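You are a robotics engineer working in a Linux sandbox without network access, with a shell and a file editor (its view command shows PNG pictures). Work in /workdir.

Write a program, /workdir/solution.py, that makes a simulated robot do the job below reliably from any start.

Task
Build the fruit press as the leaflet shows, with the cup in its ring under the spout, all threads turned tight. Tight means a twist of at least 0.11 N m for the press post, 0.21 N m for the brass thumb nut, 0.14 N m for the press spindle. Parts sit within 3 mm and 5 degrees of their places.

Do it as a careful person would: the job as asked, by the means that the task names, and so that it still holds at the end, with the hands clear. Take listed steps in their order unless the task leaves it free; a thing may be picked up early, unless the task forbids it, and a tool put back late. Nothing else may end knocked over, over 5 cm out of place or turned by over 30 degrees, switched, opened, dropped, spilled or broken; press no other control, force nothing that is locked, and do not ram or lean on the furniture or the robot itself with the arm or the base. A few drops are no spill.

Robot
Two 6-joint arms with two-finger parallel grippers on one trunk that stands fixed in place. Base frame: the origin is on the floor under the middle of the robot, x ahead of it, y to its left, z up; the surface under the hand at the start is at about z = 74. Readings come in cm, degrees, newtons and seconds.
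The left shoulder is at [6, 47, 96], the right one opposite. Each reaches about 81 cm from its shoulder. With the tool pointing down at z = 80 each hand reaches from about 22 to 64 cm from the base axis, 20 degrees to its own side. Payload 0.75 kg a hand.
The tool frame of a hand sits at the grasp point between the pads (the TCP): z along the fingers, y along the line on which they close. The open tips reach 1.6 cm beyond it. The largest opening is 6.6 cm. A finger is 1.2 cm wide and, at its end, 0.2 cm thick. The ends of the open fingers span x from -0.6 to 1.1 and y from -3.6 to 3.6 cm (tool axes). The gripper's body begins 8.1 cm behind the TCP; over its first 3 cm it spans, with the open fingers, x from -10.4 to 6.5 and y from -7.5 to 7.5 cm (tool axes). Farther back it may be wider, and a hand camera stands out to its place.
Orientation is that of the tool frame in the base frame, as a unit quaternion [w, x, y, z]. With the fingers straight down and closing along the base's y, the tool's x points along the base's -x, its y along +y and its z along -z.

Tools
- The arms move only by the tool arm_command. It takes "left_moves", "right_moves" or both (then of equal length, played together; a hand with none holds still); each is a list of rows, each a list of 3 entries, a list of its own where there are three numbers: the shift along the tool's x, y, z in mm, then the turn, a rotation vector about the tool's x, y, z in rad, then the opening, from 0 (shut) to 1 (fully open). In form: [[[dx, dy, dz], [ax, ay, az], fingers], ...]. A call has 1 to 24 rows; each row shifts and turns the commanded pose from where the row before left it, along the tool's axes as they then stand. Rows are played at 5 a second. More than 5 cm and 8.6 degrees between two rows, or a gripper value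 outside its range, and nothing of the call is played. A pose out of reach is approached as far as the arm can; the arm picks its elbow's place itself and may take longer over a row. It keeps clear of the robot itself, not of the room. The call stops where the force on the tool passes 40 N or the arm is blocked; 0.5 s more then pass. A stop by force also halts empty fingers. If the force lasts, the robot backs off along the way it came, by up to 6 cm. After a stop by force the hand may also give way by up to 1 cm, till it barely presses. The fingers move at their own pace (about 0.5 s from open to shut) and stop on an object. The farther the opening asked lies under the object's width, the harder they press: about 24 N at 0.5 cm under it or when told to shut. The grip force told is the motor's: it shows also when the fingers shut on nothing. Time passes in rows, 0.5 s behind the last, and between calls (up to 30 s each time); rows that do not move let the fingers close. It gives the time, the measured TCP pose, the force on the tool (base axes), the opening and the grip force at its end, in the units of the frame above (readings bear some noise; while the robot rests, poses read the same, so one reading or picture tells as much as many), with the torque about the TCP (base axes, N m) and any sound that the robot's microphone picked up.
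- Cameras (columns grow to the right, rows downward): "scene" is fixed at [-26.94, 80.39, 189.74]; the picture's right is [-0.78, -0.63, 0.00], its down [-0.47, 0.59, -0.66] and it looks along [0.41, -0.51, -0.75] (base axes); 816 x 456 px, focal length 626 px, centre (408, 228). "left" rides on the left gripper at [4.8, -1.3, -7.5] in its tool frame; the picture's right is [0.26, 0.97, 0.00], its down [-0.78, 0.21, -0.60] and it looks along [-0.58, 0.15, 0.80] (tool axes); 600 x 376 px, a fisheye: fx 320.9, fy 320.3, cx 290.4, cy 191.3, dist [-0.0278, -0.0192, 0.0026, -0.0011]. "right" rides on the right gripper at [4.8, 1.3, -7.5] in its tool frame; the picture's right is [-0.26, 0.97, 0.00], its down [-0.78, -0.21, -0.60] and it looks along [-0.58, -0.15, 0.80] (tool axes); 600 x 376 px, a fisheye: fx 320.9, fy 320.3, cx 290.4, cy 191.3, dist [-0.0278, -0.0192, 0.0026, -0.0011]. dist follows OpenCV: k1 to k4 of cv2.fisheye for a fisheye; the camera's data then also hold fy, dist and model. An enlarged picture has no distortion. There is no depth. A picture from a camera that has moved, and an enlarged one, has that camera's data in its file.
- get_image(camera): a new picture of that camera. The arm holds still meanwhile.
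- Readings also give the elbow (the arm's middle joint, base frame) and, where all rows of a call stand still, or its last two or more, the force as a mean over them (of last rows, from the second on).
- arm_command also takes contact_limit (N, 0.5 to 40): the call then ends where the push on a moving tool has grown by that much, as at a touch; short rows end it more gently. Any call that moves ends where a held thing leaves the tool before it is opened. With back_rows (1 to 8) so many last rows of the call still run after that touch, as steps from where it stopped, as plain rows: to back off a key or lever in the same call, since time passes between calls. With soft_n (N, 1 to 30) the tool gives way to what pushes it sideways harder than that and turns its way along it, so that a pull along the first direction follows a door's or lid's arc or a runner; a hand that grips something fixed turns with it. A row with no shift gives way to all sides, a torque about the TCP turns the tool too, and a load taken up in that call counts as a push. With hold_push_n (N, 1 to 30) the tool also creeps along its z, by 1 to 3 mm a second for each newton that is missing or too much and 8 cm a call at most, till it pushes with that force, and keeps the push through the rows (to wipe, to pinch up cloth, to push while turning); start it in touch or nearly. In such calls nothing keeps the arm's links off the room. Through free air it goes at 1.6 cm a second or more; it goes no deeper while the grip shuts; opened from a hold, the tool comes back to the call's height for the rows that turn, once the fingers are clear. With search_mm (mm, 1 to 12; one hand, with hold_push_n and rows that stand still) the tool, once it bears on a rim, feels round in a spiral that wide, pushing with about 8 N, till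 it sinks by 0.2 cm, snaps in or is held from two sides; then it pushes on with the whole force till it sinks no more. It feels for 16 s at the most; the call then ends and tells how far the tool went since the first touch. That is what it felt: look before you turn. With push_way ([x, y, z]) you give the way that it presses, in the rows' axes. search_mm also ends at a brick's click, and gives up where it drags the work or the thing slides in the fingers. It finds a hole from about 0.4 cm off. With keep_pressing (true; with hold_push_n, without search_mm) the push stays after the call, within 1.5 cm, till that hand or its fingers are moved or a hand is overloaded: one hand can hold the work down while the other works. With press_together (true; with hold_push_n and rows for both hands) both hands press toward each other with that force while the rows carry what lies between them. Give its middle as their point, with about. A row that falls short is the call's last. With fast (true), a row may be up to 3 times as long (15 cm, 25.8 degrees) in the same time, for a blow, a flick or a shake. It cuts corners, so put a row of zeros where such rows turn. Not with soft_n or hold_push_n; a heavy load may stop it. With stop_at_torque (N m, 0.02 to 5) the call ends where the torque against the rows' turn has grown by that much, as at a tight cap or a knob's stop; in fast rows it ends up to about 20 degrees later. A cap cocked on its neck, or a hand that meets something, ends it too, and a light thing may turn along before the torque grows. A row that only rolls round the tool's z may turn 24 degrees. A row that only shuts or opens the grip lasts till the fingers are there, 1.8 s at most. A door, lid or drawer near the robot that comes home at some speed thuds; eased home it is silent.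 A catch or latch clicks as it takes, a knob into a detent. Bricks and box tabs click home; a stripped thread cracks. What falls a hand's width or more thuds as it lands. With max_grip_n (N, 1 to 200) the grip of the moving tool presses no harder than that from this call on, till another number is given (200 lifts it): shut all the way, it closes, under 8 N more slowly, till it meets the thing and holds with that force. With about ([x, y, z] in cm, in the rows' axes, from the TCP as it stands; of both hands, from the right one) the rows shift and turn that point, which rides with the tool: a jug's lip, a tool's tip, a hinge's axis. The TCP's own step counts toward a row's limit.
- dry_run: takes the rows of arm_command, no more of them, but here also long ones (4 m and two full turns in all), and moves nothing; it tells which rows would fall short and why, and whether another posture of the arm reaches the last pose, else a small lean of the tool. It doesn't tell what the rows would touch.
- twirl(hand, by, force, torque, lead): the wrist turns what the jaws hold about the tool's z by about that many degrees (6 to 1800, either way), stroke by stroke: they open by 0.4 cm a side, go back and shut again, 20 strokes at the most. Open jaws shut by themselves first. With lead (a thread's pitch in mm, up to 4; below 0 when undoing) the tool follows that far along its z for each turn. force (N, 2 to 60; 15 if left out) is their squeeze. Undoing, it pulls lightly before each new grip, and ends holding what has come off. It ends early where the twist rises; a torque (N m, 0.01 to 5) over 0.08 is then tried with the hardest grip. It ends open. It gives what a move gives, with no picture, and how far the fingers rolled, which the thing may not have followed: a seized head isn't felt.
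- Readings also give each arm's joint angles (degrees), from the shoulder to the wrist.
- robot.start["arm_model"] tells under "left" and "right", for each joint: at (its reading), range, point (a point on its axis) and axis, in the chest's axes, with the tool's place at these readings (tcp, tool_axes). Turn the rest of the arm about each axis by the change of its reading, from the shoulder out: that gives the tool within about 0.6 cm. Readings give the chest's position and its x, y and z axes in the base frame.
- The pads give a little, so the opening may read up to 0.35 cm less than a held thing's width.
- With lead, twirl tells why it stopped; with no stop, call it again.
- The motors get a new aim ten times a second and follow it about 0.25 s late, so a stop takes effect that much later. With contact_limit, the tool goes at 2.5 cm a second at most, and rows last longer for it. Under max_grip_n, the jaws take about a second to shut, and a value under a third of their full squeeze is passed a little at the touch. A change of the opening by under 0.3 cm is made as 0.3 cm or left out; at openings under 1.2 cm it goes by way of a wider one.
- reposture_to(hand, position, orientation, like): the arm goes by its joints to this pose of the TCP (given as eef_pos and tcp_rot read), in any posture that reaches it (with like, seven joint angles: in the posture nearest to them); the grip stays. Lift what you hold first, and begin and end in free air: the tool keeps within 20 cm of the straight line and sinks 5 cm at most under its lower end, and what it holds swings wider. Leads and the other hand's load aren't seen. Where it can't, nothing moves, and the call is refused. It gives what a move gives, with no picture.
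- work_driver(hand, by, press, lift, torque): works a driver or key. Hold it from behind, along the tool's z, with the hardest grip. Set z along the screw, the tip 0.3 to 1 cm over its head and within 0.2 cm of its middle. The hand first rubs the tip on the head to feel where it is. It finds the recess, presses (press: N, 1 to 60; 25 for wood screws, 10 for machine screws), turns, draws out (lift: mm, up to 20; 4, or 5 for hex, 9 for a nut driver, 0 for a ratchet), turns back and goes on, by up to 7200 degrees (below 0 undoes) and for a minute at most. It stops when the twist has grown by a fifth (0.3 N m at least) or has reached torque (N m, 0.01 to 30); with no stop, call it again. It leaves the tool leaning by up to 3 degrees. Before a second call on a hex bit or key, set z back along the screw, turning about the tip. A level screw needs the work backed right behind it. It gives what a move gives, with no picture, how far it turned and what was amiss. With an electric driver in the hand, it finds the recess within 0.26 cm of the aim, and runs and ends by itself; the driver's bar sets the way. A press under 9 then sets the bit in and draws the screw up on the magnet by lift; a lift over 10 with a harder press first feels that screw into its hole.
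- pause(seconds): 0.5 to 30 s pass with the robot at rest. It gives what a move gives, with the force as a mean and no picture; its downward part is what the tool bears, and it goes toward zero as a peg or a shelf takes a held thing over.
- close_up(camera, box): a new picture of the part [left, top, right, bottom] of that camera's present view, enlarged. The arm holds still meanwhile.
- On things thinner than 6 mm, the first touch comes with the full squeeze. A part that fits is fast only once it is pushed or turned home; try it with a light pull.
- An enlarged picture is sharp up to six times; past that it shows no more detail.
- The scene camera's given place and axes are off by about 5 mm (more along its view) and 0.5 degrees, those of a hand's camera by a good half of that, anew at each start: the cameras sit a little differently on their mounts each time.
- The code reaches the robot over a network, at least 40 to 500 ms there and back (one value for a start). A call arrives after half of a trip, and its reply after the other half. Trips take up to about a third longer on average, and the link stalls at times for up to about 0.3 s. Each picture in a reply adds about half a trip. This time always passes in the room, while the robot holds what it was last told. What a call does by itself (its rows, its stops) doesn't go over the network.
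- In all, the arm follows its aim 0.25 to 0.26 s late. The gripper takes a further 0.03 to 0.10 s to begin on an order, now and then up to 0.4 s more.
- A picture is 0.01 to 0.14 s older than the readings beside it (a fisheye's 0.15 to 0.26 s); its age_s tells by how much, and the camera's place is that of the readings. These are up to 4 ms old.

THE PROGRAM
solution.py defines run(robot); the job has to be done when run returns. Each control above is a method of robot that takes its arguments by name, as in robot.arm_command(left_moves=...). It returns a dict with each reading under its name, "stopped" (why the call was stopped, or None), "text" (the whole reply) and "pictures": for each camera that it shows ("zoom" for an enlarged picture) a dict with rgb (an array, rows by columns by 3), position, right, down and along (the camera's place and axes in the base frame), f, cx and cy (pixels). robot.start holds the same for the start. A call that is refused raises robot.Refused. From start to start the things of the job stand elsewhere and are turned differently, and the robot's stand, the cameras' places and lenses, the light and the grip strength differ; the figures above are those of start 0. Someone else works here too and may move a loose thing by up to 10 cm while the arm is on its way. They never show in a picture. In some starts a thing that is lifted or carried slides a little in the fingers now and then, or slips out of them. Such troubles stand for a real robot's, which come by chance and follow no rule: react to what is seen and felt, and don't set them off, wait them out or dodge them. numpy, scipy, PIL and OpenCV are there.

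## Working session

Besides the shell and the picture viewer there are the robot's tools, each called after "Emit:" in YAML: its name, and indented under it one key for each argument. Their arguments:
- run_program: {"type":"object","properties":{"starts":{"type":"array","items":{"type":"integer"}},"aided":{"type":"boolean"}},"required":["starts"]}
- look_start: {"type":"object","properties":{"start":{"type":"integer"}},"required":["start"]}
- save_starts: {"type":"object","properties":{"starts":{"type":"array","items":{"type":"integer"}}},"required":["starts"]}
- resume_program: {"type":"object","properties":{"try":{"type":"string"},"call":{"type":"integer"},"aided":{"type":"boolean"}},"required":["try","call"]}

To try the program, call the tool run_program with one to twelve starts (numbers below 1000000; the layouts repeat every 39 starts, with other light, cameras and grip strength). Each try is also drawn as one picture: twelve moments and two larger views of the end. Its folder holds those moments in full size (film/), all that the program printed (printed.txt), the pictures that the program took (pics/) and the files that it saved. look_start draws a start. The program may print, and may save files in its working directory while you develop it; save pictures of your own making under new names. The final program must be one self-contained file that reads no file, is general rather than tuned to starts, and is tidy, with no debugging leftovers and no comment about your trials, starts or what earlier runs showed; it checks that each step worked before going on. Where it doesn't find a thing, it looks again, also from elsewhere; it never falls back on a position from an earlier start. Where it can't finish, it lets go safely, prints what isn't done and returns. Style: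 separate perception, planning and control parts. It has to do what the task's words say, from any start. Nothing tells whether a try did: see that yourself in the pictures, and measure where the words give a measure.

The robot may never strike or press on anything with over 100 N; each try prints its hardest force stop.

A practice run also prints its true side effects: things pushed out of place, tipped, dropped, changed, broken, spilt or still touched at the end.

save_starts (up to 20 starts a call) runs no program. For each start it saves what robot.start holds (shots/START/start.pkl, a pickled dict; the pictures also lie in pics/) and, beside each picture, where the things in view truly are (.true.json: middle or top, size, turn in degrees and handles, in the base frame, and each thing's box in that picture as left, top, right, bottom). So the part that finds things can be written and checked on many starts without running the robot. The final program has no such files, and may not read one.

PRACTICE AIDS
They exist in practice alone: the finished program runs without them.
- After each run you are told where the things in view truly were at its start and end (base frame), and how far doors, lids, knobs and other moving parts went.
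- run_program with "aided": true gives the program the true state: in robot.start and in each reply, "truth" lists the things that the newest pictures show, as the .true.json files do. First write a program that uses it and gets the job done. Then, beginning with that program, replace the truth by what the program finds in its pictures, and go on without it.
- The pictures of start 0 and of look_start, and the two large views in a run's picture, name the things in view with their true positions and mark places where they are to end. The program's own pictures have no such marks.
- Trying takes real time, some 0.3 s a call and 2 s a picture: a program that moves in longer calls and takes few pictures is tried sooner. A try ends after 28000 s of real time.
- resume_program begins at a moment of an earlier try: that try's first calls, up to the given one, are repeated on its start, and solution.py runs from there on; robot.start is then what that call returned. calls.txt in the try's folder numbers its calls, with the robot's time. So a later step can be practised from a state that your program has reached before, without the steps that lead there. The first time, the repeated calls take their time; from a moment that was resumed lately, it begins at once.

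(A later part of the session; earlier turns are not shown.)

```bash
cd /workdir; cat src/c_parts.py
```

```text
# ======================================================================================================================
# The parts, each in a frame at the middle of its underside
# ======================================================================================================================

TABLE, WALL_TOP = 74.0, 115.5
PLATFORM = block((-30, 17.4), (-63, 63), (0, 83.6))


def rectangle(x, y):
    return np.array([(x[0], y[0]), (x[1], y[0]), (x[1], y[1]), (x[0], y[1])], float)


def polygon(apothem, count):
    angles = np.arange(count) * 2 * np.pi / count
    return np.c_[np.cos(angles), np.sin(angles)] * apothem / np.cos(np.pi / count)


def both(half):
    return -half, half


def balls_in(solids):
    """Balls that roughly fill some solids."""
    balls = []
    for middle, half, bore in solids:
        if bore > 0 or (bore == 0 and half[0] > 1.5 * half[2]):
            radius = max(0.45, min(half[2], (half[0] - bore) / 2))
            rim = half[0] - min(radius, (half[0] - bore) / 2)
            spots = [(*at, z) for at in polygon(rim, 14) * np.cos(np.pi / 14) for z in {*both(max(0, half[2] - radius))}]
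        else:
            radius = half.min()
            spots = itertools.product(*(np.linspace(*both(h - radius), math.ceil(min(12, h / radius - 0.1))) for h in half))
        balls += [(*moved(middle, spot), radius) for spot in spots]
    return np.array(balls).reshape(-1, 4)


def leaning(height, raised):
    """The ways in which fingers that come a little from one side tip a part as they shut on it at some height."""
    return [shift(z=raised) @ turn("x", lean) @ shift(z=-height) for lean in (*both(7), *both(11))]


Grip = namedtuple("Grip", "tool width cost")
ALL_TILTS, TOP_TILTS = np.arange(-130, 131, 10), np.r_[-60:0:10, 0:66:5]


class Shape:
    """What a part is like: points on its edges, round sides, spots of colour, the solids that fill it and its grips.

    An edge's sign tells that it is brighter on its left (1) or right (-1); a key edge is level and easy to see."""

    def __init__(self, spacing, period=360, weight=0.0, least_support=0.45, telltale=None):
        self.spacing, self.period, self.weight = spacing, period, weight
        self.least_support, self.telltale = least_support, telltale
        self.edges, self.rounds, self.spots, self.solids, self.grips = np.zeros((0, 8)), [], [], [], []
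        self.symmetries, self.leans = turn("z", np.arange(0, 360, period or 10)), []
        self.lying, self.rests, self.stance = self, [], np.eye(4)

    def _add(self, points, ways, sign, key, frame):
        rows = np.c_[moved(frame, points), ways @ frame[:3, :3].T, np.tile([sign, key], (len(points), 1))]
        self.edges = np.vstack([self.edges, rows])

    def line(self, start, end, sign=0, key=False, frame=np.eye(4)):
        way = np.subtract(end, start)
        count = max(3, round(norm(way) / self.spacing))
        shares = (np.arange(count)[:, None] + 1) / (count + 1)
        self._add(start + way * shares, np.tile(way / norm(way), (count, 1)), sign, key, frame)

    def loop(self, corners, z, sign=0, key=False, frame=np.eye(4)):
        for start, end in zip(corners, np.roll(corners, -1, 0)):
            self.line((*start, z), (*end, z), sign, key, frame)

    def circle(self, radius, z, sign=0, key=False, frame=np.eye(4), span=180):
        count = max(10, round(radius * np.radians(2 * span) / self.spacing))
        angles = np.radians(span) * ((2 * np.arange(count) + 1) / count - 1)
        cos, sin = np.cos(angles), np.sin(angles)
        self._add(np.c_[radius * cos, radius * sin, 0 * cos + z], np.c_[-sin, cos, 0 * cos], sign, key, frame)

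    def box(self, x, y, z, key=False, frame=np.eye(4)):
        self.solids.append(block(x, y, z, frame))
        self.loop(rectangle(x, y), z[0], frame=frame)
        self.loop(rectangle(x, y), z[1], key=key, frame=frame)
        for corner in rectangle(x, y):
            self.line((*corner, z[0]), (*corner, z[1]), frame=frame)

    def side(self, radius, z, bore=0.0, frame=np.eye(4), sign=0):
        self.solids.append(tube(radius, z, bore, frame))
        self.rounds.append((frame, radius, np.linspace(*z, max(2, round(np.ptp(z) / self.spacing)) + 2)[1:-1], sign))

    def rod(self, radius, z, bore=0.0, key=False, frame=np.eye(4)):
        self.side(radius, z, bore, frame)
        self.circle(radius, z[0], frame=frame)
        self.circle(radius, z[1], key=key, frame=frame)
        if bore:
            self.circle(bore, z[1], key=key, frame=frame)

    def paint(self, colour, corners, z):
        self.spots += [(colour, np.array([*corner, z])) for corner in corners]

    def grip(self, width, place, bearings, tilts, depth, cost=0.0, frame=np.eye(4)):
        """Grips across a width at a place, as far as the hand keeps clear of the rest of the part."""
        tools = frame @ pinching(place, *grid(bearings, tilts), depth)
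        balls = np.vstack([finger_balls(width + 0.6), body_balls("left"), body_balls("right")])
        rooms = [Solids(self.solids).clearance(moved(tools @ shift(z=-back), balls[:, :3]), balls[:, 3], 1) for back in (0, 1, 3)]
        self.grips += [Grip(tool, width, cost) for tool in tools[np.min(rooms, 0) > 0.18]]

    def joined(self, others):
        """This shape together with others, each given with its pose."""
        whole = Shape(self.spacing, self.period)
        for shape, frame in [(self, np.eye(4)), *others]:
            rows = np.c_[moved(frame, shape.edges[:, :3]), shape.edges[:, 3:6] @ frame[:3, :3].T, shape.edges[:, 6:]]
            whole.edges = np.vstack([whole.edges, rows])
            whole.rounds += [(frame @ inner, *rest) for inner, *rest in shape.rounds]
            whole.spots += [(colour, moved(frame, point)) for colour, point in shape.spots]
            whole.solids += placed(frame, shape.solids)
        return whole

    def laid(self, rest):
        """How this shape looks when it lies in one of its rests."""
        shape = Shape(self.spacing).joined([(self.lying, rest)])
        shape.edges[:, 7] = 0
        return shape

    def corners(self):
        return np.vstack([corners_of(solid) for solid in self.solids])

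    def keys(self):
        """Points and directions of the key edges; where none are named, of the level ones that show from above."""
        if self.edges[:, 7].any():
            return self.edges[self.edges[:, 7] > 0]
        points, ways, _ = self.outline(300 * UP)
        return np.c_[points, ways][(np.abs(ways[:, 2]) < 0.4) & ~Solids(self.solids).hide(300 * UP, points)]

    @property
    def middle(self):
        return (self.corners.min(0) + self.corners.max(0)) / 2

    def outline(self, eye):
        """Points, directions and signs of all edges, with those that the round sides show to this eye."""
        rows = [self.edges[:, :7]]
        for frame, radius, heights, sign in self.rounds:
            x, y, _ = moved(inv(frame), eye)
            for side in (1, -1) if math.hypot(x, y) > radius else ():
                angle = math.atan2(y, x) + side * math.acos(radius / math.hypot(x, y))
                points = np.c_[np.tile([radius * math.cos(angle), radius * math.sin(angle)], (len(heights), 1)), heights]
                rows.append(np.c_[moved(frame, points), np.tile([*(side * frame[:3, 2]), sign], (len(heights), 1))])
        rows = np.vstack(rows)
        return rows[:, :3], rows[:, 3:6], rows[:, 6]


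BOARD_TOP, TRAY_FLOOR, LUG_TOP, SLOT_TOP, STUD_TOP = 1.2, 5.68, 6.98, 7.49, 8.1
SLOT_RADIUS, STUD_SPAN, RING_PLACE = 5.9, 10.8, -12.2
SLOT_BEARINGS = (54, 18, -18, -54, -90), (-126, -162, 162, 126, 90)
STAVE_HALF, STAVE_LENGTH = (0.5, 1.45), 9.8
POST_SHOULDER, POST_LENGTH, YOKE_HEIGHT, BUSH_TOP, BAR_HEIGHT = 11.2, 13.8, 1.55, 2.0, 8.07


def base_shape():
    shape = Shape(0.7)
    shape.circle(8.79, 6.99, key=True, span=165)
    shape.circle(8.38, 6.99, -1, span=165)
    shape.circle(8.78, 4.98, span=165)
    shape.loop(polygon(6.84, 10), SLOT_TOP, 1, key=True)
    shape.loop(polygon(5.05, 10), SLOT_TOP, -1, key=True)
    shape.loop(polygon(5.05, 10), TRAY_FLOOR, 1)
    for bearing in sum(SLOT_BEARINGS, ()):
        shape.loop(rectangle((5.364, 6.433), both(1.495)), SLOT_TOP, -1, frame=turn("z", bearing))
        shape.solids.append(block((5.05, 6.84), both(1.9), (TRAY_FLOOR, SLOT_TOP), turn("z", bearing)))
    shape.loop(rectangle((-15.87, 9.89), both(13.4)), BOARD_TOP - 0.03, key=True)
    shape.circle(2.99, BOARD_TOP, -1, key=True, frame=shift(RING_PLACE))
    shape.circle(3.3, BOARD_TOP, 1, frame=shift(RING_PLACE))
    for side in (1, -1):
        for x in both(1.43):
            shape.line((x, side * 8.8, 6.85), (x, side * 12.32, 6.85), key=True)
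            shape.line((x, side * 8.8, 5.17), (x, side * 12.32, 5.17))
        shape.line((-1.43, side * 12.32, 6.85), (1.43, side * 12.32, 6.85), key=True)
        shape.solids.append(block(both(1.43), (side * 8.4, side * 12.32), (5.17, 6.85)))
        shape.side(0.36, (LUG_TOP, STUD_TOP), frame=shift(y=side * STUD_SPAN))
        shape.circle(0.3, STUD_TOP, frame=shift(y=side * STUD_SPAN))
        for y in (1.33, 0.97):
            shape.line((-8.8, side * y, 6.65), (-11.2, side * y, 6.65))
        for x in (-14.45, 8.46):
            shape.circle(0.41, BOARD_TOP + 0.1, frame=shift(x, side * 11.97))
        shape.paint("red", [(0, side * 9.5), (-10, side * 0.6)], LUG_TOP)
        shape.paint("wood", [(-14, side * 9), (-9, side * 11), (-14, side * 5), (7, side * 11)], BOARD_TOP)
    shape.solids += [tube(8.79, (5.0, 6.99), 8.38), tube(8.79, (5.0, TRAY_FLOOR)), tube(6.5, (BOARD_TOP, 5.0)),
                     block((-11.2, -8.6), both(1.33), (5.0, 6.65)), block((-15.87, 9.89), both(13.4), (0, BOARD_TOP - 0.03))]
    shape.paint("red", [*polygon(3, 8), *polygon(1.2, 4)], TRAY_FLOOR + 0.8)
    return shape


def stave_shape():
    shape, (x, y) = Shape(0.6, 180, weight=0.25), STAVE_HALF
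    shape.solids.append(block(both(x), both(y), (0.1, STAVE_LENGTH - 0.1)))
    for z in (0.15, STAVE_LENGTH - 0.15):
        shape.loop(rectangle(both(x), both(y)), z)
    shape.loop(rectangle(both(x - 0.15), both(y - 0.15)), STAVE_LENGTH, key=True)
    for corner in rectangle(both(x), both(y)):
        shape.line((*corner, 0.15), (*corner, STAVE_LENGTH - 0.15))
    shape.lying = shape.joined([])
    shape.rests = [shift(-4.9, 0, half) @ turn("y", 90) @ turn("z", roll) for half, roll in ((x, 0), (y, 90))]
    shape.lying.spots += [("wood", np.array([0, aside, z])) for aside in both(0.6) for z in (1, 4.9, 8.8)]
    shape.paint("wood", [(0, 0)], STAVE_LENGTH)
    for aside in (-0.5, 0, 0.5):
        shape.grip(2 * x, (0, aside, STAVE_LENGTH - 1.1), [90], TOP_TILTS, 0.8, abs(aside) / 2)
    shape.grip(2 * y, (0, 0, STAVE_LENGTH - 1.0), [0], TOP_TILTS, 0.7, 0.5)
    shape.grip(2 * y, (0, 0, STAVE_LENGTH - 0.45), [0], TOP_TILTS, 0.3, 1.0)
    shape.grip(2 * y, (0, 0, STAVE_LENGTH - 3.0), [0], ALL_TILTS, 0.3, 1.5)
    shape.grip(2 * x, (0, 0, STAVE_LENGTH - 3.0), [90], ALL_TILTS, 0.8, 1.0)
    upside_down = shift(z=STAVE_LENGTH) @ turn("x", 180)
    shape.symmetries = np.concatenate([shape.symmetries, upside_down @ shape.symmetries])
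    return shape


def stave_rack_shape():
    shape = Shape(0.7, 180)
    shape.box(both(10.76), both(5.3), (0, 2.58), key=True)
    shape.paint("wood", [(x, y) for x in (-10, -6.3, -2.1, 2.1, 6.3, 10) for y in (-4.5, 0, 4.5)], 2.58)
    return shape


def ram_shape():
    shape = Shape(0.5, 0, weight=0.6)
    shape.rod(4.88, (0, 1.3), key=True)
    shape.side(1.39, (1.3, 10.6))
    shape.circle(1.39, 1.3)
    shape.side(1.5, (10.6, 11.2))
    shape.circle(1.5, 10.6)
    shape.circle(1.42, 11.2, key=True)
    shape.lying, shape.rests = shape.joined([]), [shift(-4, 0, 5.04) @ turn("y", 108.85)]
    shape.lying.spots += [("wood", z * UP) for z in (1, 3, 5, 7, 9)]
    shape.paint("wood", polygon(3.6, 8), 1.3)
    shape.paint("plain", polygon(0.4, 3), 11.2)
    shape.grip(2.9, (0, 0, 10.3), [0], TOP_TILTS, 0.8)
    shape.grip(2.8, (0, 0, 6.5), [0], ALL_TILTS, 0.7, 0.5)
    return shape


def cup_shape():
    shape = Shape(0.4, 0, weight=0.4)
    shape.side(2.72, (0.3, 3.06), 2.52)
    shape.circle(2.59, 0.14)
    shape.rod(2.8, (3.06, 3.4), 2.52, key=True)
    shape.solids.append(tube(2.59, (0, 0.3)))
    shape.paint("plain", polygon(1.5, 6), 3.4)
    shape.grip(5.45, (0, 0, 2.5), [0], TOP_TILTS, 0.6)
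    shape.grip(5.45, (0, 0, 2.75), [0], np.arange(40, 61, 3), 0.45, 0.7)
    shape.leans = leaning(2.6, 2.6)
    return shape


def hoop_shape():
    shape = Shape(0.6, 180, weight=0.6)
    shape.side(7.09, (0, 1.6), 6.75)
    shape.solids.append(tube(7.09, (1.3, 1.6), 5.56))
    shape.circle(7.09, 0)
    shape.circle(7.09, 1.6, key=True)
    shape.circle(5.56, 1.6, key=True)
    for side in (1, -1):
        shape.box(both(1.15), sorted((side * 7.0, side * 8.8)), (0.35, 1.55), key=True)
        shape.paint("dark", [(x, side * y) for x in both(0.5) for y in (7.6, 8.3)], 1.6)
    shape.paint("dark", polygon(6.1, 12), 1.6)
    shape.paint("light", [*polygon(3, 4), *polygon(9, 6)], 1.6)
    for bearing in range(-72, 73, 36):
        shape.grip(1.53, moved(turn("z", bearing), (6.32, 0, 1.4)), [bearing + 90], TOP_TILTS, 0.45)
    shape.grip(2.3, (0, 8.1, 1.0), [90], TOP_TILTS, 0.5, 3.5)
    return shape


def yoke_shape():
    """Its edges fit as well when it has slid along them, so its brass bush has to show too."""
    shape = Shape(0.6, 180, weight=1.2, telltale="wood")
    shape.box(both(12.4), both(1.5), (0, YOKE_HEIGHT), key=True)
    shape.rod(1.4, (YOKE_HEIGHT, BUSH_TOP), 0.75, key=True)
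    for side in (1, -1):
        shape.circle(0.44, YOKE_HEIGHT, -1, frame=shift(side * STUD_SPAN))
        shape.paint("red", [(side * x, y) for x in (3, 6, 9, 11.8) for y in both(0.8)], YOKE_HEIGHT)
    shape.paint("wood", polygon(1.0, 8), BUSH_TOP)
    for x in (-4.5, -2.5, 0, 2.5, 4.5):
        shape.grip(3.0, (x, 0, 0.9), [0], TOP_TILTS, 0.5, abs(x) / 2.5)
    shape.leans = leaning(0.9, 1.05)
    return shape


def post_rack_shape():
    shape = Shape(0.6, 180)
    shape.box(both(12.9), both(2.8), (0, 2.8), key=True)
    shape.paint("wood", [(x, y) for x in (-12.1, -8.3, -2.5, 2.5, 8.3, 12.1) for y in both(1.9)], 2.8)
    return shape


def post_shape():
    shape = Shape(0.5, 0, weight=0.9)
    shape.rod(0.9, (0, POST_SHOULDER))
    shape.side(0.38, (POST_SHOULDER, POST_LENGTH - 0.1))
    shape.circle(0.3, POST_LENGTH)
    shape.lying, shape.rests = shape.joined([]), [shift(-6.5, 0, 0.9) @ turn("y", 90)]
    shape.lying.spots += [("metal", z * UP) for z in (1, 4, 7, 10)]
    shape.paint("plain", polygon(0.5, 3), POST_SHOULDER)
    shape.grip(1.8, (0, 0, 10.3), [0], ALL_TILTS, 0.6)
    shape.grip(1.8, (0, 0, 6.0), [0], ALL_TILTS, 0.6, 0.3)
    return shape


def nut_shape():
    shape = Shape(0.35, 0, weight=0.3)
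    shape.rod(0.92, (0, 0.4))
    shape.side(1.5, (0.45, 1.45), 0.44)
    shape.circle(1.41, 1.5, key=True)
    shape.circle(0.44, 1.5, key=True)
    shape.circle(1.41, 0.475)
    shape.circle(0.44, 0)
    shape.lying = shape.joined([])
    shape.rests = [shift(z=1.5) @ turn("y", 180), shift(-0.95, 0, 1.5) @ turn("y", 90)]
    shape.lying.paint("brass", polygon(0.9, 6), 0.95)
    shape.paint("brass", polygon(0.8, 4), 1.5)
    shape.grip(3.0, (0, 0, 1.05), [0], TOP_TILTS, 0.5)
    shape.grip(3.0, (0, 0, 0.85), [0], np.r_[-170:-65:10, 70:181:10], 0.45, 6.0)
    return shape


def spindle_shape(shine=0):
    """With shine, the metal is taken to be brighter than the shade that surrounds it on the bench."""
    shape = Shape(0.4, 180, weight=0.8, least_support=0.37)
    shape.side(0.68, (0.15, 6.9), sign=shine)
    shape.circle(0.48, 0)
    shape.side(1.29, (6.95, 9.05), sign=-shine)
    for z in (6.9, 9.1):
        shape.circle(1.17, z)
    for side in (1, -1):
        shape.side(0.49, (1.3, 4.13), frame=shift(z=BAR_HEIGHT) @ turn("y", side * 90), sign=shine)
        shape.circle(0.42, 4.17, frame=shift(z=BAR_HEIGHT) @ turn("y", side * 90))
    for z in (7.5, 8.5):
        shape.paint("dark", [(x, 0) for x in both(0.6)], z)
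    if shine:
        shape.paint("metal", [(x, 0) for x in (*both(2.4), *both(3.4))], BAR_HEIGHT)
        shape.spots += [("metal", z * UP) for z in (1, 2.5, 4, 5.5)]
        return shape
    shape.grip(2.6, (0, 0, BAR_HEIGHT + 0.15), np.arange(-30, 31, 15), TOP_TILTS, 1.1)
    for z, cost in ((5.4, 0.7), (4.0, 1.2), (2.6, 2.5)):
        shape.grip(1.4, (0, 0, z), np.arange(0, 180, 15), ALL_TILTS, 0.45, cost)
    shape.grip(1.0, (0, 0, 3.0), np.arange(0, 180, 15), ALL_TILTS, 0.4, 3.0, shift(z=BAR_HEIGHT) @ turn("y", 90))
    shape.lying, shape.rests = spindle_shape(shine=1), [shift(-5, 0, 0.65) @ turn("y", 85) @ turn("z", 90)]
    shape.stance = shape.rests[0]
    return shape


def leaflet_shape():
    shape, lean = Shape(1.5), turn("y", 30)
    shape.solids += [block((0, 0.3), both(21), (0, 29.7), lean), block((6, 17), both(21), (0, 10))]
    for z in (0, 29.7):
        shape.line((0, -21, z), (0, 21, z), key=True, frame=lean)
    for y in both(21):
        shape.line((0, y, 0), (0, y, 29.7), frame=lean)
    for z in (0.8, 28.9):
        shape.spots += [("paper", moved(lean, (0, y, z))) for y in (-20.3, -15, -10, -5, 0, 20.3)]
    shape.spots += [("paper", moved(lean, (0, y, 15))) for y in both(20.4)]
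    return shape


def room_solids(press):
    """The bench, the robot's own platform and the low walls that stand to the left of the press and behind it."""
    x, y = press[:2, 3]
    return [block((x - 21.6, 200), both(200), (0, TABLE - 0.15)), PLATFORM,
            block((-100, 200), (y + 65.5, y + 78), (0, WALL_TOP)), block((x + 53, x + 66), both(200), (0, WALL_TOP))]


BASE, STAVE, STAVE_RACK, RAM, CUP = base_shape(), stave_shape(), stave_rack_shape(), ram_shape(), cup_shape()
HOOP, YOKE, POST_RACK, POST, NUT = hoop_shape(), yoke_shape(), post_rack_shape(), post_shape(), nut_shape()
SPINDLE, LEAFLET = spindle_shape(), leaflet_shape()
SPINDLE_SEAT = shift(z=0.5)
STAVE_SEATS = [shift(4.2 * i, 2.8 * j, 0.8) for j in (1, -1) for i in range(-2, 3)]
POST_SEATS = [shift(10.5 * side, 0, 2.8) for side in (1, -1)]
NUT_SEATS = [shift(5.6 * side, 0, 2.8) for side in (1, -1)]

# How a round part is held for turning. A thread: turns from its first to its end, cm a turn, N m when tight, and how
# far above its end a tight part may be seen.
Hold = namedtuple("Hold", "width height depth")
Thread = namedtuple("Thread", "hold turns pitch twist leeway")
POST_THREAD = Thread(Hold(1.8, 10.3, 0.8), 4, 0.125, 0.11, 0.07)
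NUT_THREAD = Thread(Hold(3.0, 1.05, 0.5), 6.5, 0.125, 0.21, 0.22)
SPINDLE_THREAD = Thread(None, 4, 0.6, 0.14, 0.3)
STAVE_TOP, YOKE_LEVEL = TRAY_FLOOR + STAVE_LENGTH, LUG_TOP + POST_SHOULDER
POST_TOP = LUG_TOP + POST_LENGTH


class Target(namedtuple("Target", "name seats costs mouth hover play thread lead_in", defaults=[UP, 0.1, None, 0])):
    """Where a part is to go in the press: the poses at which it may be let go and their costs, the height at which it
    first meets the press, the shift from there to where it hovers, by how much it may miss the mouth, its thread and
    how far that has to be turned before the part stays on it."""

    @property
    def home(self):
        return self.seats[0] @ shift(z=-self.thread.turns * self.thread.pitch if self.thread else 0)

    @property
    def on_stud(self):
        return bool(self.thread and self.thread.hold)

    @property
    def slides(self):
        return bool(self.hover[0])

    def way_out(self, frame):
        """The shift that takes a part from a pose by its seat to where it hovers."""
        return self.hover + UP * max(0, self.mouth - frame[2, 3])

    def within(self, press):
        return self._replace(seats=[press @ seat for seat in self.seats], mouth=self.mouth + press[2, 3])

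    def holds(self, shape, frame):
        """Whether a part with this pose sits in its place, or on the thread that leads there."""
        offs = inv(self.seats[0]) @ frame @ shape.symmetries
        off = offs[gap_between(np.eye(4), offs)[1].argmin()]
        askew = gap_between(np.eye(4), off)[1] if shape.period and not self.thread else lean_of(off)
        centred = norm(off[:2, 3]) < (0.2 if self.slides else 0.26)
        return centred and askew < 5 and (self.home - self.seats[0])[2, 3] - 0.3 < off[2, 3] < 0.25


def stave_target(bearing):
    seat = turn("z", bearing) @ shift(SLOT_RADIUS, 0, TRAY_FLOOR)
    return Target(f"stave at {bearing} degrees", [seat, shift(z=1.15) @ seat], [0, 0.5], SLOT_TOP, play=0.12)


def post_target(hand):
    return Target(f"{hand} post", [shift(0, SIDES[hand] * STUD_SPAN, LUG_TOP + 0.5)], [0], STUD_TOP, thread=POST_THREAD)


def nut_target(hand):
    seat = shift(0, SIDES[hand] * STUD_SPAN, YOKE_LEVEL + YOKE_HEIGHT + 0.8)
    return Target(f"{hand} nut", [seat], [0], POST_TOP, thread=NUT_THREAD)


HOOP_TARGET = Target("hoop", shift(z=STAVE_TOP - np.array([1.35, 0.4])), [0, 0], STAVE_TOP, play=0.15)
RAM_TARGET = Target("ram", [shift(z=TRAY_FLOOR)], [0], SLOT_TOP, 9.8 * UP, 0.13)
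YOKE_TARGET = Target("yoke", [standing(0, 0, YOKE_LEVEL, 90)], [0], POST_TOP)
SPINDLE_TARGET = Target("spindle", standing(0, 0, YOKE_LEVEL + 1.08, np.arange(0, 180, 15)), [0] * 12,
                        YOKE_LEVEL + BUSH_TOP, play=0.13, thread=SPINDLE_THREAD, lead_in=45)
CUP_TARGET = Target("cup", [shift(RING_PLACE, 0, BOARD_TOP)], [0], BOARD_TOP, np.array([-3.0, 0, 1.0]), 0.13)

# The leaflet's steps, in its order.
STEPS = [*((STAVE, stave_target(bearing)) for bearing in sum(SLOT_BEARINGS, ())), (HOOP, HOOP_TARGET), (RAM, RAM_TARGET),
         *((POST, post_target(hand)) for hand in SIDES), (YOKE, YOKE_TARGET), *((NUT, nut_target(hand)) for hand in SIDES),
         (SPINDLE, SPINDLE_TARGET), (CUP, CUP_TARGET)]
```

```bash
cd /workdir; sed -n 1,235p src/d_vision.py
```

```text
# ======================================================================================================================
# Perception: from pictures to poses
# ======================================================================================================================

Fit = namedtuple("Fit", "pose information support seen")


class Picture:
    """A pinhole picture, the pose of its camera, and what is known to stand in the way."""

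    def __init__(self, data):
        self.rgb = data["rgb"]
        self.stated = pose(data["position"], squared_up(np.stack([data["right"], data["down"], data["along"]], 1)))
        self.camera = self.stated
        self.focal, self.centre = data["f"], np.array([data["cx"], data["cy"]]) - 0.5
        self.size = np.array(self.rgb.shape[1::-1])
        self.covered = np.zeros(self.rgb.shape[:2], np.uint8)
        self.hiders = []
        self.light = cv2.GaussianBlur((self.rgb / np.float32(128)) ** np.float32(2.2), (0, 0), 0.8)

    def pixels(self, points):
        """Where points that are given in the camera's frame lie in the picture."""
        return points[..., :2] / points[..., 2:].clip(0.3) * self.focal + self.centre

    def cover(self, corners, margin):
        """Marks the hull of some points, given in the camera's frame, as hiding what lies behind it."""
        hull = cv2.convexHull(self.pixels(corners).clip(-2e4, 2e4).astype(np.int32))
        cv2.fillConvexPoly(self.covered, hull, 1)
        cv2.polylines(self.covered, [hull], True, 1, 2 * max(1, round(margin)))

    def shows(self, frame, points, solids=()):
        """Which points of a part with this pose and these solids can be seen."""
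        local = moved(inv(self.camera) @ frame, points)
        pixels = self.pixels(local)
        shown = (local[:, 2] > 1) & (pixels > 4).all(1) & (pixels < self.size - 5).all(1)
        shown[shown] = self.covered[pixels[shown, 1].astype(int), pixels[shown, 0].astype(int)] == 0
        obstacles = placed(frame, solids) + self.hiders
        if obstacles and shown.any():
            shown[shown] = ~Solids(obstacles).hide(self.camera[:3, 3], moved(frame, points[shown]))
        return shown

    def colours(self):
        """How well each pixel passes for each colour that the parts have, from 0 to 255."""
        rgb = cv2.GaussianBlur(self.rgb, (0, 0), 1.0).astype(np.float32) + 4
        ratios = np.log(rgb[..., :2] / rgb[..., 1:])
        grey = (np.abs(ratios).max(2) < 0.2) & (rgb[..., 1] > 70) & (self.covered == 0)
        bench = np.median(rgb[grey], 0) if grey.sum() > 500 else np.full(3, 130.0)
        red, green, blue = np.moveaxis(np.log(rgb / bench), 2, 0)

        def above(value, low, high):
            return ((value - low) / (high - low)).clip(0, 1).astype(np.float32)

        warm, reddish = above(red - blue, 0.2, 0.4), above(red - 3 * green + 2 * blue, -0.2, 0.1)
        bright = above(np.maximum(red, green), -0.65, -0.4)
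        shares = {"red": warm * reddish, "wood": warm * (1 - reddish), "plain": 1 - warm, "light": bright,
                  "brass": warm * above(2 * green - red - blue, 0.17, 0.35),
                  "metal": (1 - warm) * above(cv2.dilate(green, np.ones((3, 3))), -0.45, -0.05),
                  "dark": (1 - warm) * (1 - bright), "paper": above(red - blue, 0.04, 0.1) * above(blue, -0.6, -0.4)}
        return {name: (255 * share).astype(np.uint8) for name, share in shares.items()}

    def profiles(self, pixels, normals, signs, steps):
        """Along the normal of each pixel: how steeply the light changes, and the contrast where that peaks."""
        profile = 0
        for aside in (-1.5, 0, 1.5):
            at = (pixels + aside * normals[:, ::-1] * [1, -1])[:, None] + normals[:, None] * steps[:, None]
            profile = profile + cv2.remap(self.light, at.astype(np.float32), None, cv2.INTER_LINEAR,
                                          borderMode=cv2.BORDER_REPLICATE) / 3
        slope = np.gradient(profile, steps[1] - steps[0], axis=1)
        strength = np.where(signs[:, None] * slope[..., 0] < 0, 0, norm(slope, axis=2))
        peak = np.zeros(strength.shape, bool)
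        peak[:, 1:-1] = (strength[:, 1:-1] >= strength[:, 2:]) & (strength[:, 1:-1] >= strength[:, :-2])
        return strength, peak * strength / np.sqrt(profile.mean(2) + 0.02) * 64

    def edges_across(self, pixels, normals, signs, reach):
        """For each pixel the offset along its normal to the likeliest edge within reach, and that edge's contrast."""
        steps = np.arange(-reach - 0.5, reach + 0.51, 0.5)
        strength, contrast = self.profiles(pixels, normals, signs, steps)
        best = (np.sqrt(contrast) * np.exp(-0.8 * (steps / reach) ** 2)).argmax(1).clip(1, len(steps) - 2)
        before, at, after = (strength[np.arange(len(pixels)), best + k] for k in (-1, 0, 1))
        offsets = steps[best] + (0.25 * (before - after) / np.minimum(before - 2 * at + after, -1e-6)).clip(-0.5, 0.5)
        return offsets, contrast[np.arange(len(pixels)), best]


def sureness(contrast):
    return ((contrast - 2) / 6).clip(0, 1)


def projected(pictures, shape, frame):
    """The visible edges of a posed shape: for each picture their pixels, normals and signs, and for all of them
    how they move along their normals with a twist of the shape."""
    outlines, rates = [], [np.zeros((0, 6))]
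    for picture in pictures:
        view = inv(picture.camera) @ frame
        points, ways, signs = shape.outline(inv(view)[:3, 3])
        shown = picture.shows(frame, points, shape.solids)
        if shown.any():
            points, local = points[shown], moved(view, points[shown])
            pixels = picture.pixels(local)
            along = picture.pixels(local + 0.01 * ways[shown] @ view[:3, :3].T) - pixels
            normals = along[:, ::-1] * [1, -1] / (norm(along, axis=1, keepdims=True) + 1e-12)
            pull = np.c_[normals, -(normals * local[:, :2]).sum(1) / local[:, 2]] * picture.focal / local[:, 2:] @ view[:3, :3]
            outlines.append((picture, pixels, normals, signs[shown]))
            rates.append(np.c_[pull, np.cross(points, pull)])
    return outlines, np.vstack(rates)


def likely_twists(pictures, shape, guess, doubt, count):
    """Draws twists of a guessed pose from their covariance and breeds those that put most edges on the pictures'."""
    outlines, rates = projected(pictures, shape, guess)
    if len(rates) < 8:
        return [np.zeros(6)]
    scatter = math.sqrt(np.einsum("ni,ij,nj->n", rates, doubt, rates).mean())
    reach, random = int(min(150, 4 * scatter + 6)), np.random.default_rng(0)
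    merit = np.vstack([np.sqrt(sureness(picture.profiles(*outline, np.arange(-reach, reach + 1.0))[1]))
                       for picture, *outline in outlines]).astype(np.float32)
    chosen = random.permutation(len(rates))[:220]
    rates, merit = rates[chosen], merit[chosen]
    prior, metric = inv(doubt), rates.T @ rates / len(rates)
    twists = np.vstack([np.zeros(6), 1.3 * random.multivariate_normal(np.zeros(6), doubt, 3000)])
    for blur in np.geomspace(max(2.0, scatter / 3.5), 1.5, 4):
        soft = np.max([np.roll(merit, k, 1) * (1 - (k / (1.8 * blur)) ** 2) for k in range(-int(1.8 * blur), int(1.8 * blur) + 1)], 0)
        soft -= 0.7 * soft.mean(1, keepdims=True)
        columns = (twists @ rates.T + reach + 0.5).astype(int).clip(0, 2 * reach)
        scores = soft[np.arange(len(rates)), columns].mean(1) - np.einsum("ni,ij,nj->n", twists, prior, twists) / 250
        best = twists[np.argsort(-scores)[:60]]
        steps = random.multivariate_normal(np.zeros(6), inv(4 * prior + 10 * metric / blur ** 2), (24, len(best)))
        twists = np.vstack([best, *(best + steps)])
    distinct = [best[0]]
    for twist in best:
        if len(distinct) < count and all((twist - other) @ metric @ (twist - other) > 6 for other in distinct):
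            distinct.append(twist)
    return distinct


def refine(pictures, shape, guess, prior, frame):
    """Moves a shape from a pose that is nearly right till its edges lie on the pictures'."""
    for reach in (6, 4.5, 3.5, 2.5, 2):
        outlines, rates = projected(pictures, shape, frame)
        if not outlines:
            return Fit(frame, np.zeros((6, 6)), 0.0, 0)
        offsets, contrast = np.hstack([picture.edges_across(*outline, reach) for picture, *outline in outlines])
        twist, known = np.zeros(6), to_twist(inv(guess) @ frame)
        for width in (0.7, 0.45, 0.3):
            trust = sureness(contrast) / (1 + ((offsets - rates @ twist) / (width * reach)) ** 2) ** 2 / (0.45 * reach) ** 2
            information = rates.T @ (rates * trust[:, None])
            twist = np.linalg.solve(information + prior, rates.T @ (trust * offsets) - prior @ known)
        frame = frame @ from_twist(twist)
    agreeing = np.sqrt(sureness(contrast)) * np.exp(-0.5 * ((offsets - rates @ twist) / 0.8) ** 2)
    return Fit(frame, information, agreeing.mean(), len(offsets))


def fit_shape(pictures, shape, guess, doubt):
    """The pose in which a shape agrees best with some pictures, given a guess and the covariance of its twist."""
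    prior = inv(doubt)

    def merit(fit):
        twist = to_twist(inv(guess) @ fit.pose)
        return fit.support - twist @ prior @ twist / 250

    fits = []
    for twist in likely_twists(pictures, shape, guess, doubt, 3):
        if not fits or max(fit.support for fit in fits) < 0.8:
            fits.append(refine(pictures, shape, guess, prior, guess @ from_twist(twist)))
    return max(fits, key=merit)


def colour_shares(picture, shape, frame, slack=0):
    """For each colour of a posed shape, the share of its visible spots that have it, within some pixels."""
    points, shares = np.array([point for _, point in shape.spots]), {}
    pixels = picture.pixels(moved(inv(picture.camera) @ frame, points)).round().astype(int)
    for (colour, _), (x, y), shown in zip(shape.spots, pixels, picture.shows(frame, points)):
        if shown:
            patch = picture.colours[colour][max(0, y - slack):y + slack + 1, max(0, x - slack):x + slack + 1]
            shares.setdefault(colour, []).append(patch.max() / 255)
    return {colour: np.mean(values) for colour, values in shares.items()}


def likely_places(picture, shape, area, yaws=None, level=TABLE, cell=0.3, count=4):
    """Poses at which an upright shape may stand in the area (middle, half sizes), judged by key edges and colours.

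    The picture is laid flat at each height that matters, so that moving the shape only shifts its pattern."""
    keys = shape.keys[np.linspace(0, len(shape.keys) - 1, min(len(shape.keys), 110)).astype(int)]
    spots = np.array([point for _, point in shape.spots])
    border = int(norm(np.vstack([keys[:, :2], spots[:, :2]]), axis=1).max() / cell) + 2
    middle, half = np.asarray(area[0][:2]), (np.ones(2) * area[1] / cell).astype(int)
    x, y = np.meshgrid(*(middle[i] + cell * np.arange(-half[i] - border, half[i] + border + 1) for i in (0, 1)))
    soft = cv2.GaussianBlur(picture.rgb, (0, 0), max(0.5, 0.45 * cell * picture.focal / norm(picture.camera[:3, 3] - [*middle, level])))
    layers = {}

    def layer(z):
        if z not in layers:
            at = picture.pixels(moved(inv(picture.camera), np.stack([x, y, 0 * x + level + z], -1))).astype(np.float32)
            hidden = cv2.dilate(cv2.remap(picture.covered, at, None, cv2.INTER_NEAREST, borderValue=1), np.ones((3, 3)))
            flat = cv2.remap(soft, at, None, cv2.INTER_LINEAR).astype(np.float32)
            slopes = cv2.Sobel(flat, -1, 1, 0) / 8, cv2.Sobel(flat, -1, 0, 1) / 8
            across = [np.abs(slopes[1] * math.cos(a) - slopes[0] * math.sin(a)).max(2) for a in np.arange(8) * np.pi / 8]
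            maps = {k: cv2.GaussianBlur((across[k] - across[k - 4]) / (across[k] + across[k - 4] + 4), (0, 0), 0.6)
                    for k in range(8)}
            maps.update({name: cv2.remap(picture.colours[name], at, None, cv2.INTER_LINEAR) / np.float32(255) - 0.7
                         for name in {name for name, _ in shape.spots}})
            layers[z] = {name: np.where(hidden, np.float32(0), values) for name, values in maps.items()}
        return layers[z]

    yaws = (np.arange(0, shape.period, 4.0) if shape.period else [0.0]) if yaws is None else yaws
    scores = np.zeros((len(yaws), 2 * half[1] + 1, 2 * half[0] + 1), np.float32)
    for score, yaw in zip(scores, yaws):
        ways = np.round((np.degrees(np.arctan2(keys[:, 4], keys[:, 3])) + yaw) / 22.5).astype(int) % 8
        for points, names in ((keys[:, :3], ways), (spots, [name for name, _ in shape.spots])):
            total = np.zeros_like(score)
            for (u, v), z, name in zip(np.round(moved(turn("z", yaw), points)[:, :2] / cell).astype(int) + border,
                                       np.round(points[:, 2] * 2) / 2, names):
                total += layer(z)[name][v:v + score.shape[0], u:u + score.shape[1]]
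            score += total / len(points)
    best, turned, places = scores.max(0), scores.argmax(0), []
    for _ in range(count):
        v, u = np.unravel_index(best.argmax(), best.shape)
        if best[v, u] > 0:
            places.append((best[v, u], standing(*(middle + cell * ([u, v] - half)), level, yaws[turned[v, u]])))
        cv2.circle(best, (int(u), int(v)), int(1.5 / cell), -1.0, -1)
    return places


def fisheye_slopes(lens, pixels):
    """The directions, as slopes against the camera's axis, in which pixels of a hand's camera look."""
    plain = (pixels - [lens["cx"], lens["cy"]]) / [lens["f"], lens["fy"]]
    bent = angle = norm(plain, axis=-1, keepdims=True) + 1e-9
    for _ in range(6):
        angle = bent / np.polyval([*lens["dist"][::-1], 1], angle ** 2)
    return plain / bent * np.tan(angle)


class Zoom:
    """Chooses the box of a hand's camera whose enlargement, the square round its corners, holds a given field."""
```

```bash
cd /workdir; sed -n 1,300p src/f_planning.py
```

```text
# ======================================================================================================================
# Planning: free paths, viewpoints and grasps
# ======================================================================================================================

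TAKING_GAP, SWEEP_GAP, RELEASE_GAP, LIFT = 0.55, 0.5, 0.3, 2.8
HANDOVER_COST, RELAY_COST, AWKWARD = 3.0, 9.0, 7.0


class Stuck(Exception):
    """A step cannot be done the way it was tried."""


class Space:
    """The room that one arm has among some solids, with some openings and perhaps a load (solids in the tool's frame)."""

    OWN = Solids([PLATFORM])

    def __init__(self, chain, solids, opening=FULL_OPENING, load=()):
        self.chain, self.solids, self.body = chain, Solids(solids), body_balls(chain.hand) + [0, 0, 0, 0.2]
        self.groups = [*map(finger_balls, np.atleast_1d(opening)), self.body]
        self.groups += [balls_in(load)] if load else []

    def clearance(self, joints, enough=3.0):
        """How far the arm keeps from everything in each posture; far below zero where it cannot take the posture.

        The robot goes by its drawing when it keeps a hand off its own platform."""
        result = np.full(len(joints), -9.0)
        able = joint_room(joints) > -3
        if able.any():
            elbow, wrist, tool = self.chain.frames(joints[able])
            links = np.concatenate([moved(frame, np.outer(np.linspace(*ends, 6), UP))
                                    for frame, ends in ((elbow, (-20, 0)), (wrist, (-25, -3)))], 1)
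            sets = [(moved(tool, balls[:, :3]), balls[:, 3]) for balls in self.groups] + [(links, 3.5)]
            drawn = moved(DRAWN[self.chain.hand].tool(joints[able]), self.body[:, :3]), self.body[:, 3]
            result[able] = np.min([self.solids.clearance(*balls, enough) for balls in sets] + [self.OWN.clearance(*drawn, enough)], 0)
        return result

    def route(self, start, goal, margin=2.5, upright=None, keep=0.85):
        """A joint path that keeps the margin, or near its ends some share of the room that they have; or None.

        On the way an axis of the tool may have to stay about upright."""
        ends = np.array([start, goal])
        places, rooms = self.chain.tool(ends)[:, :3, 3], self.clearance(ends, margin)

        def leans(path):
            return np.zeros(len(path)) if upright is None else np.arccos((self.chain.tool(path)[:, 2, :3] @ upright).clip(-1, 1))

        def free(path):
            away = norm(self.chain.tool(path)[:, None, :3, 3] - places, axis=2)
            needed = np.minimum((rooms - (1 - keep) * np.abs(rooms) - 0.1 + 0.18 * keep * away).min(1), margin - 0.1)
            return (self.clearance(path, margin) >= needed) & (leans(path) < leans(ends).max() + 0.35)

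        def leg(first, second):
            return np.linspace(first, second, 2 + int(np.abs((second - first) * [1, 1, 1, 0.4, 0.4, 0.25]).max() / 1.2))

        if free(leg(start, goal)).all():
            return leg(start, goal)
        random = np.random.default_rng(0)
        lifted = [self.chain.joints_for(shift(z=rise) @ tool @ shift(z=-back))
                  for tool in self.chain.tool(ends) for rise, back in ((4, 0), (9, 0), (0, 5), (7, 5), (15, 8))]
        blends = [start + (goal - start) * share for share in (0, 0.3, 0.7, 1)]
        raised = [q + [0, -back, -up, 0, 0, 0] for q in blends for back, up in ((12, -5), (25, -8), (40, -15), (15, 15))]
        loose = start + (goal - start) * random.random((40, 1)) + random.normal([0, -25, 5, 0, 0, 0], 18, (40, 6))
        nodes = np.vstack([lifted, raised, loose])
        if upright is not None:
            tools = self.chain.tool(np.vstack([np.linspace(start, goal, 7)[1:-1], raised, loose[:20]]))
            nodes = np.vstack([nodes, self.chain.joints_for(np.array([righted(tool, upright) for tool in tools]))])
        nodes = nodes[joint_room(nodes) > 0]
        nodes = np.vstack([ends, nodes[free(nodes)]])
        lengths = norm((nodes[:, None] - nodes) * [1, 1, 0.8, 0.3, 0.4, 0.3], axis=2) + 6
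        checked = {}
        while len(checked) < 250:
            order = shortest_way(lengths)
            if not order:
                break
            for pair in zip(order, order[1:]):
                if pair not in checked:
                    checked[pair] = free(leg(*nodes[list(pair)])).all()
                if not checked[pair]:
                    lengths[pair] = lengths[pair[::-1]] = np.inf
                    break
            else:
                return np.vstack([leg(nodes[i], nodes[j]) for i, j in zip(order, order[1:])])
        return None


def righted(tool, axis):
    """A tool pose, turned about its TCP by as little as it takes for an axis of the tool to point up."""
    across = np.cross(axis, tool[2, :3])
    return tool @ from_twist([0, 0, 0, *(across / (norm(across) + 1e-9) * math.atan2(norm(across), axis @ tool[2, :3]))])


def shortest_way(lengths):
    """The nodes on the shortest way from node 0 to node 1."""
    costs, before = lengths[0].copy(), np.zeros(len(lengths), int)
    for _ in range(5):
        through = costs[:, None] + lengths
        before = np.where(through.min(0) < costs, through.argmin(0), before)
        costs = np.minimum(costs, through.min(0))
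    order = [1] if np.isfinite(costs[1]) else []
    while order and order[0] != 0:
        order.insert(0, int(before[order[0]]))
    return order


def viewpoints(space, target, distances, margin=3.0):
    """Postures in which the hand's camera has a point in clear view beyond the fingers, and their distances."""
    swing, tilt, roll, distance = grid(np.arange(-75, 76, 25), np.arange(0, 61, 12), np.arange(-150, 151, 30), distances)
    tools = pointing((0, 0, 0), space.chain.bearing_to(target) + swing, tilt, roll)
    sight = np.array([-0.1, 0.05 * space.chain.side, 1.0])
    tools[:, :3, 3] = target - np.einsum("nij,nj->ni", tools[:, :3, :3], space.chain.mount[:3, 3] + np.outer(distance, sight))
    joints = space.chain.joints_for(tools)
    able = np.flatnonzero(joint_room(joints) > 3)
    able = able[space.clearance(joints[able], margin) >= margin]
    return joints[able], distance[able]


def side_view(space, present, points, hiders, other_eye, across, avoid=()):
    """A posture from which a hand's camera sees some points well: from another side than another eye does, as nearly
    as may be along a line across, and not from the places to avoid."""
    target, hiders = points.mean(0), Solids(hiders)
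    postures = np.vstack([present, viewpoints(space, target, (24, 32), 5.0)[0]])
    cameras = space.chain.camera(postures)
    sights, other = cameras[:, :3, 3] - target, (other_eye - target) / norm(other_eye - target)
    ways = sights / norm(sights, axis=1, keepdims=True)
    merits = 40 * norm(np.cross(ways, other), axis=1).clip(None, 0.85) + 30 * np.abs(ways @ across).clip(None, 0.65)
    merits -= 0.7 * norm(sights, axis=1) + 0.08 * np.abs(postures - present).max(1)
    for place in avoid:
        merits -= 2 * (12 - norm(cameras[:, :3, 3] - place, axis=1)).clip(0)
    ahead = moved(inv(cameras[0]), target)
    in_view = ahead[2] > 15 and abs(ahead[0]) < 0.55 * ahead[2] and -0.95 < ahead[1] / ahead[2] < -0.1
    merits[0] += 8 if in_view and space.clearance(present[None], 4.0)[0] >= 4 else -np.inf
    best = np.argsort(-merits)[:120]
    merits = merits[best] - [50 * hiders.hide(camera[:3, 3], points).mean() for camera in cameras[best]]
    note("side view", merit=merits.max(), stay=best[merits.argmax()] == 0, sight=sights[best[merits.argmax()]], across=abs(ways[best[merits.argmax()]] @ across))
    return postures[best[merits.argmax()]] if np.isfinite(merits.max()) else None


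def way_up(chain, joints, height):
    """A joint path that takes the fingers straight up, swinging them out only as far as the arm's reach asks."""
    tool, path = chain.tool(joints), [joints]
    bearing, tilt = chain.bearing_to(tool[:3, 3]), 0
    for z in np.arange(tool[2, 3] + 1, height + 1):
        for tilt in np.arange(tilt, 90, 1.0):
            swung = turn("z", bearing) @ turn("y", -tilt) @ turn("z", -bearing) @ tool
            posture = chain.joints_for(pose((*tool[:2, 3], z), swung[:3, :3]))
            if posture[2] > 35 and posture[4] < 118:
                path.append(posture)
                break


def parking(hand):
    return DRAWN[hand].joints_for(pointing((30, 41 * SIDES[hand], 118), -14 * SIDES[hand], 10))


def posture_cost(joints):
    """Grows as a joint nears an end of its range or the arm straightens; endless where no room is left to correct."""
    room = joint_room(joints)
    return np.where(room < 3, np.inf, ((13 - room).clip(0) / 6) ** 2 + ((48 - joints[..., 2]).clip(0) / 14) ** 2)


def opening_for(width, gap):
    return min(FULL_OPENING, width + 2 * gap)


def grip_costs(chain, solids, grips, frames, away, gaps):
    """The cost of each grip on a part in each of some poses: the hand, with some gaps at its pads, comes and goes
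    along its fingers, the part along a shift that leads away."""
    tools = frames @ np.array([grip.tool for grip in grips])[:, None]
    widths, costs = (np.array([grip[k] for grip in grips])[:, None] for k in (1, 2))
    postures = [chain.joints_for(tools @ shift(z=-back)) for back in (0, 2, 5)]
    ends = [postures[0], postures[2], chain.joints_for(pose(away) @ tools)]
    costs = costs + np.max([posture_cost(joints) for joints in ends], 0) + 1.2 * (1 + tools[..., 2, 2])
    costs[np.ptp(ends, axis=0).max(-1) > 60] = np.inf
    for width in np.unique(widths):
        space, clear = Space(chain, solids, [opening_for(width, gap) for gap in gaps]), np.full(costs.shape, 0.6)
        for joints in postures:
            chosen = np.isfinite(costs) & (widths == width) & (clear > -0.1)
            clear[chosen] = np.minimum(clear[chosen], space.clearance(joints[chosen], 0.6))
        costs += np.where(clear > -0.1, ((0.6 - clear) / 0.4) ** 2 + 100 * (0.05 - clear).clip(0), np.inf)
    return costs


def other_hand(hand):
    return "left" if hand == "right" else "right"


def putting_costs(chain, solids, shape, grips, target):
    """The cost of each grip for each seat of a target and each way round that the part fits there.

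    No joint may have to swing round while the part is led into its thread."""
    tools, costs = np.array([grip.tool for grip in grips])[:, None], []
    for seat, cost in zip(target.seats, target.costs):
        stages = [seat @ turn("z", -angle) @ shape.symmetries for angle in np.unique(np.linspace(0, target.lead_in, 4))]
        swing = np.ptp([chain.joints_for(frames @ tools) for frames in stages], axis=0).max(-1)
        worst = np.max([grip_costs(chain, solids, grips, frames, target.way_out(seat), (0, RELEASE_GAP)) for frames in stages], 0)
        costs.append(np.where(swing < 120, cost + worst, np.inf))
    return np.stack(costs, 1)


def meeting(giver, taker, held, shape, costs, solids):
    """Where one hand, holding a part, can give it to the other, whose grips have some costs.

    Gives the cost of that, the giver's joints and the taker's grip, or None."""
    offers = []
    in_the_way = Solids(placed(held.tool, hand_solids(held.width, 2 * RELEASE_GAP))
                        + placed(held.tool @ shift(z=-3), hand_solids(held.width + 2 * RELEASE_GAP)))
    for k in np.argsort(costs)[:min(60, np.isfinite(costs).sum())]:
        grip = shape.grips[k]
        balls, tools = np.vstack([finger_balls(opening_for(grip.width, TAKING_GAP)), body_balls(taker.hand)]), shape.symmetries @ grip.tool
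        room = np.min([in_the_way.clearance(moved(tools @ shift(z=-back), balls[:, :3]), balls[:, 3], 1.5) for back in (0, 3)], 0)
        offers += [Grip(tool, grip.width, costs[k] + 1.5 - free) for tool, free in zip(tools, room) if free > 0.3]
    offers = sorted(offers, key=lambda grip: grip.cost)[:150]
    x, y, z, swing, tilt, roll = grid((29, 37), (-9, 0, 9), (106,), (-45, -20, 0, 20, 45), (5, 20, 35, 50, 65), (-75, -45, -20, 0, 20, 45, 75))
    tools = pointing(np.c_[x, y, z], swing - 60 * giver.side, tilt, roll)
    postures = giver.joints_for(tools)
    ease = posture_cost(postures) + posture_cost(giver.joints_for(tools @ shift(z=-5)))
    postures, frames, ease = postures[ease < 2], tools[ease < 2] @ inv(held.tool), ease[ease < 2]
    if not offers:
        return None
    takes = frames @ np.array([grip.tool for grip in offers])[:, None]
    totals = np.array([grip.cost for grip in offers])[:, None] + ease + 3 * (1 - np.abs(frames[:, 2, 2]))
    totals += np.maximum(posture_cost(taker.joints_for(takes)), posture_cost(taker.joints_for(takes @ shift(z=-5))))
    for offer, place in zip(*np.unravel_index(np.argsort(totals, axis=None)[:min(40, np.isfinite(totals).sum())], totals.shape)):
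        giving = Space(giver, solids, held.width, placed(inv(held.tool), shape.solids))
        taking = Space(taker, solids + giver.solids(postures[place], held.width)[:2])
        if min(giving.clearance(postures[place][None]), taking.clearance(taker.joints_for(takes[offer, place])[None])) > 2:
            return totals[offer, place], postures[place], offers[offer]
    return None


Way = namedtuple("Way", "part frames gap cost")
Pick = namedtuple("Pick", "cost hand part variant grip gap")


def ways_to_take(part):
    """The poses, for each grip and each way round, that a part has once the fingers have shut on it: as it stands,
    tipped by them, or, if it lies on its side, slewed about the place between them."""
    shape, tools = part.shape, np.array([grip.tool for grip in part.shape.grips])[:, None]
    frames = np.tile(part.pose @ shape.symmetries, (len(tools), 1, 1, 1))
    ways = [Way(part, frames, TAKING_GAP, 0)] + [Way(part, frames @ lean, TAKING_GAP, 1) for lean in shape.leans]
    pads = moved(frames @ tools, (PAD_MIDDLE, 0, 1.0))
    for slew in (*both(10), *both(20), *both(28)) if lean_of(part.pose) > 45 else ():
        ways.append(Way(part, pose(pads) @ turn("z", slew) @ pose(-pads) @ frames, TAKING_GAP + abs(slew) / 70, abs(slew) / 7))
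    return ways


def plan_pick(world, parts, target, foreseen=()):
    """The hand, the part out of some alike and the grip with which a target is best served: straight, by way of the
    other hand, or else by setting the part down for a new grip. The hand also keeps off some foreseen solids."""
    shape, target, picks, takes, puts = parts[0].shape, target.within(world.press), [], {}, {}
    ways, chains = [way for part in parts for way in ways_to_take(part)], world.calibration.chains
    for hand, chain in chains.items():
        takes[hand] = np.hstack([way.cost + grip_costs(chain, [*world.obstacles([way.part]), *foreseen], shape.grips,
                                                       way.frames, LIFT * UP, (0, way.gap)) for way in ways])
        puts[hand] = putting_costs(chain, world.obstacles(parts), shape, shape.grips, target).min((1, 2))
        puts[hand][puts[hand] > AWKWARD - 1] = np.inf

    def pick(hand, k, cost):
        way, turned = divmod(takes[hand][k].argmin(), len(shape.symmetries))
        part, frames, gap, _ = ways[way]
        return Pick(cost + takes[hand][k].min(), hand, part, inv(part.pose) @ frames[k, turned], shape.grips[k], gap)

    for hand in SIDES:
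        k = (takes[hand].min(1) + puts[hand]).argmin()
        picks += [pick(hand, k, puts[hand][k]), pick(hand, takes[hand].min(1).argmin(), RELAY_COST)]
    for hand in SIDES:
        ease = takes[hand].min(1)
        for k in np.argsort(ease + np.random.default_rng(0).random(len(ease)))[:8]:
            if ease[k] + HANDOVER_COST + puts[other_hand(hand)].min() < min(pick.cost for pick in picks):
                met = meeting(chains[hand], chains[other_hand(hand)], shape.grips[k], shape, puts[other_hand(hand)], world.obstacles(parts))
                picks += [pick(hand, k, HANDOVER_COST + met[0])] if met else []
    return min(picks, key=lambda pick: pick.cost)


def barred_later(world, part, target):
    """Whether a part will be much harder to take once the steps before its own are done."""
    before = itertools.takewhile(lambda step: step[1] is not target, STEPS)
    built = [solid for shape, earlier in before for solid in placed(world.press @ earlier.home, shape.solids)]
    return plan_pick(world, [part], target, built).cost > plan_pick(world, [part], target).cost + 2


def free_rests(world, part, near):
    """Spot by spot, from near a place on, the poses in which a part can rest on the bench or the board's front corners."""
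    shape, solids, balls = part.shape, Solids(world.obstacles([part])), balls_in(part.shape.solids)
    ways = (turn("z", np.arange(0, 360, 15))[:, None] @ shape.stance @ shape.symmetries[::len(shape.symmetries) // 2]).reshape(-1, 4, 4)
    spots = world.press @ np.concatenate([standing(-12, both(8.5), BOARD_TOP), standing(*grid(range(-18, 28, 4), range(-56, 57, 4), 0))])
    for spot in spots[np.argsort(norm(spots[:, :3, 3] - near, axis=1))]:
        frames = spot @ ways
        corners = moved(inv(world.press) @ frames, shape.corners)
        borne = corners[..., 0].min(1) > -20.5 if spot[2, 3] < TABLE + 0.5 else np.ptp(corners[..., :2], axis=1).max(1) < 6.5
        frames = frames[borne & (solids.clearance(moved(shift(z=1.3) @ frames, balls[:, :3]), balls[:, 3], 1.2) > 1.0)]
        if len(frames):
            yield frames


def plan_rest(world, chain, part, grip, target):
    """The pose at which a hand should set its load down: close by, or where a target is then served best; or None."""
    rests = []
```

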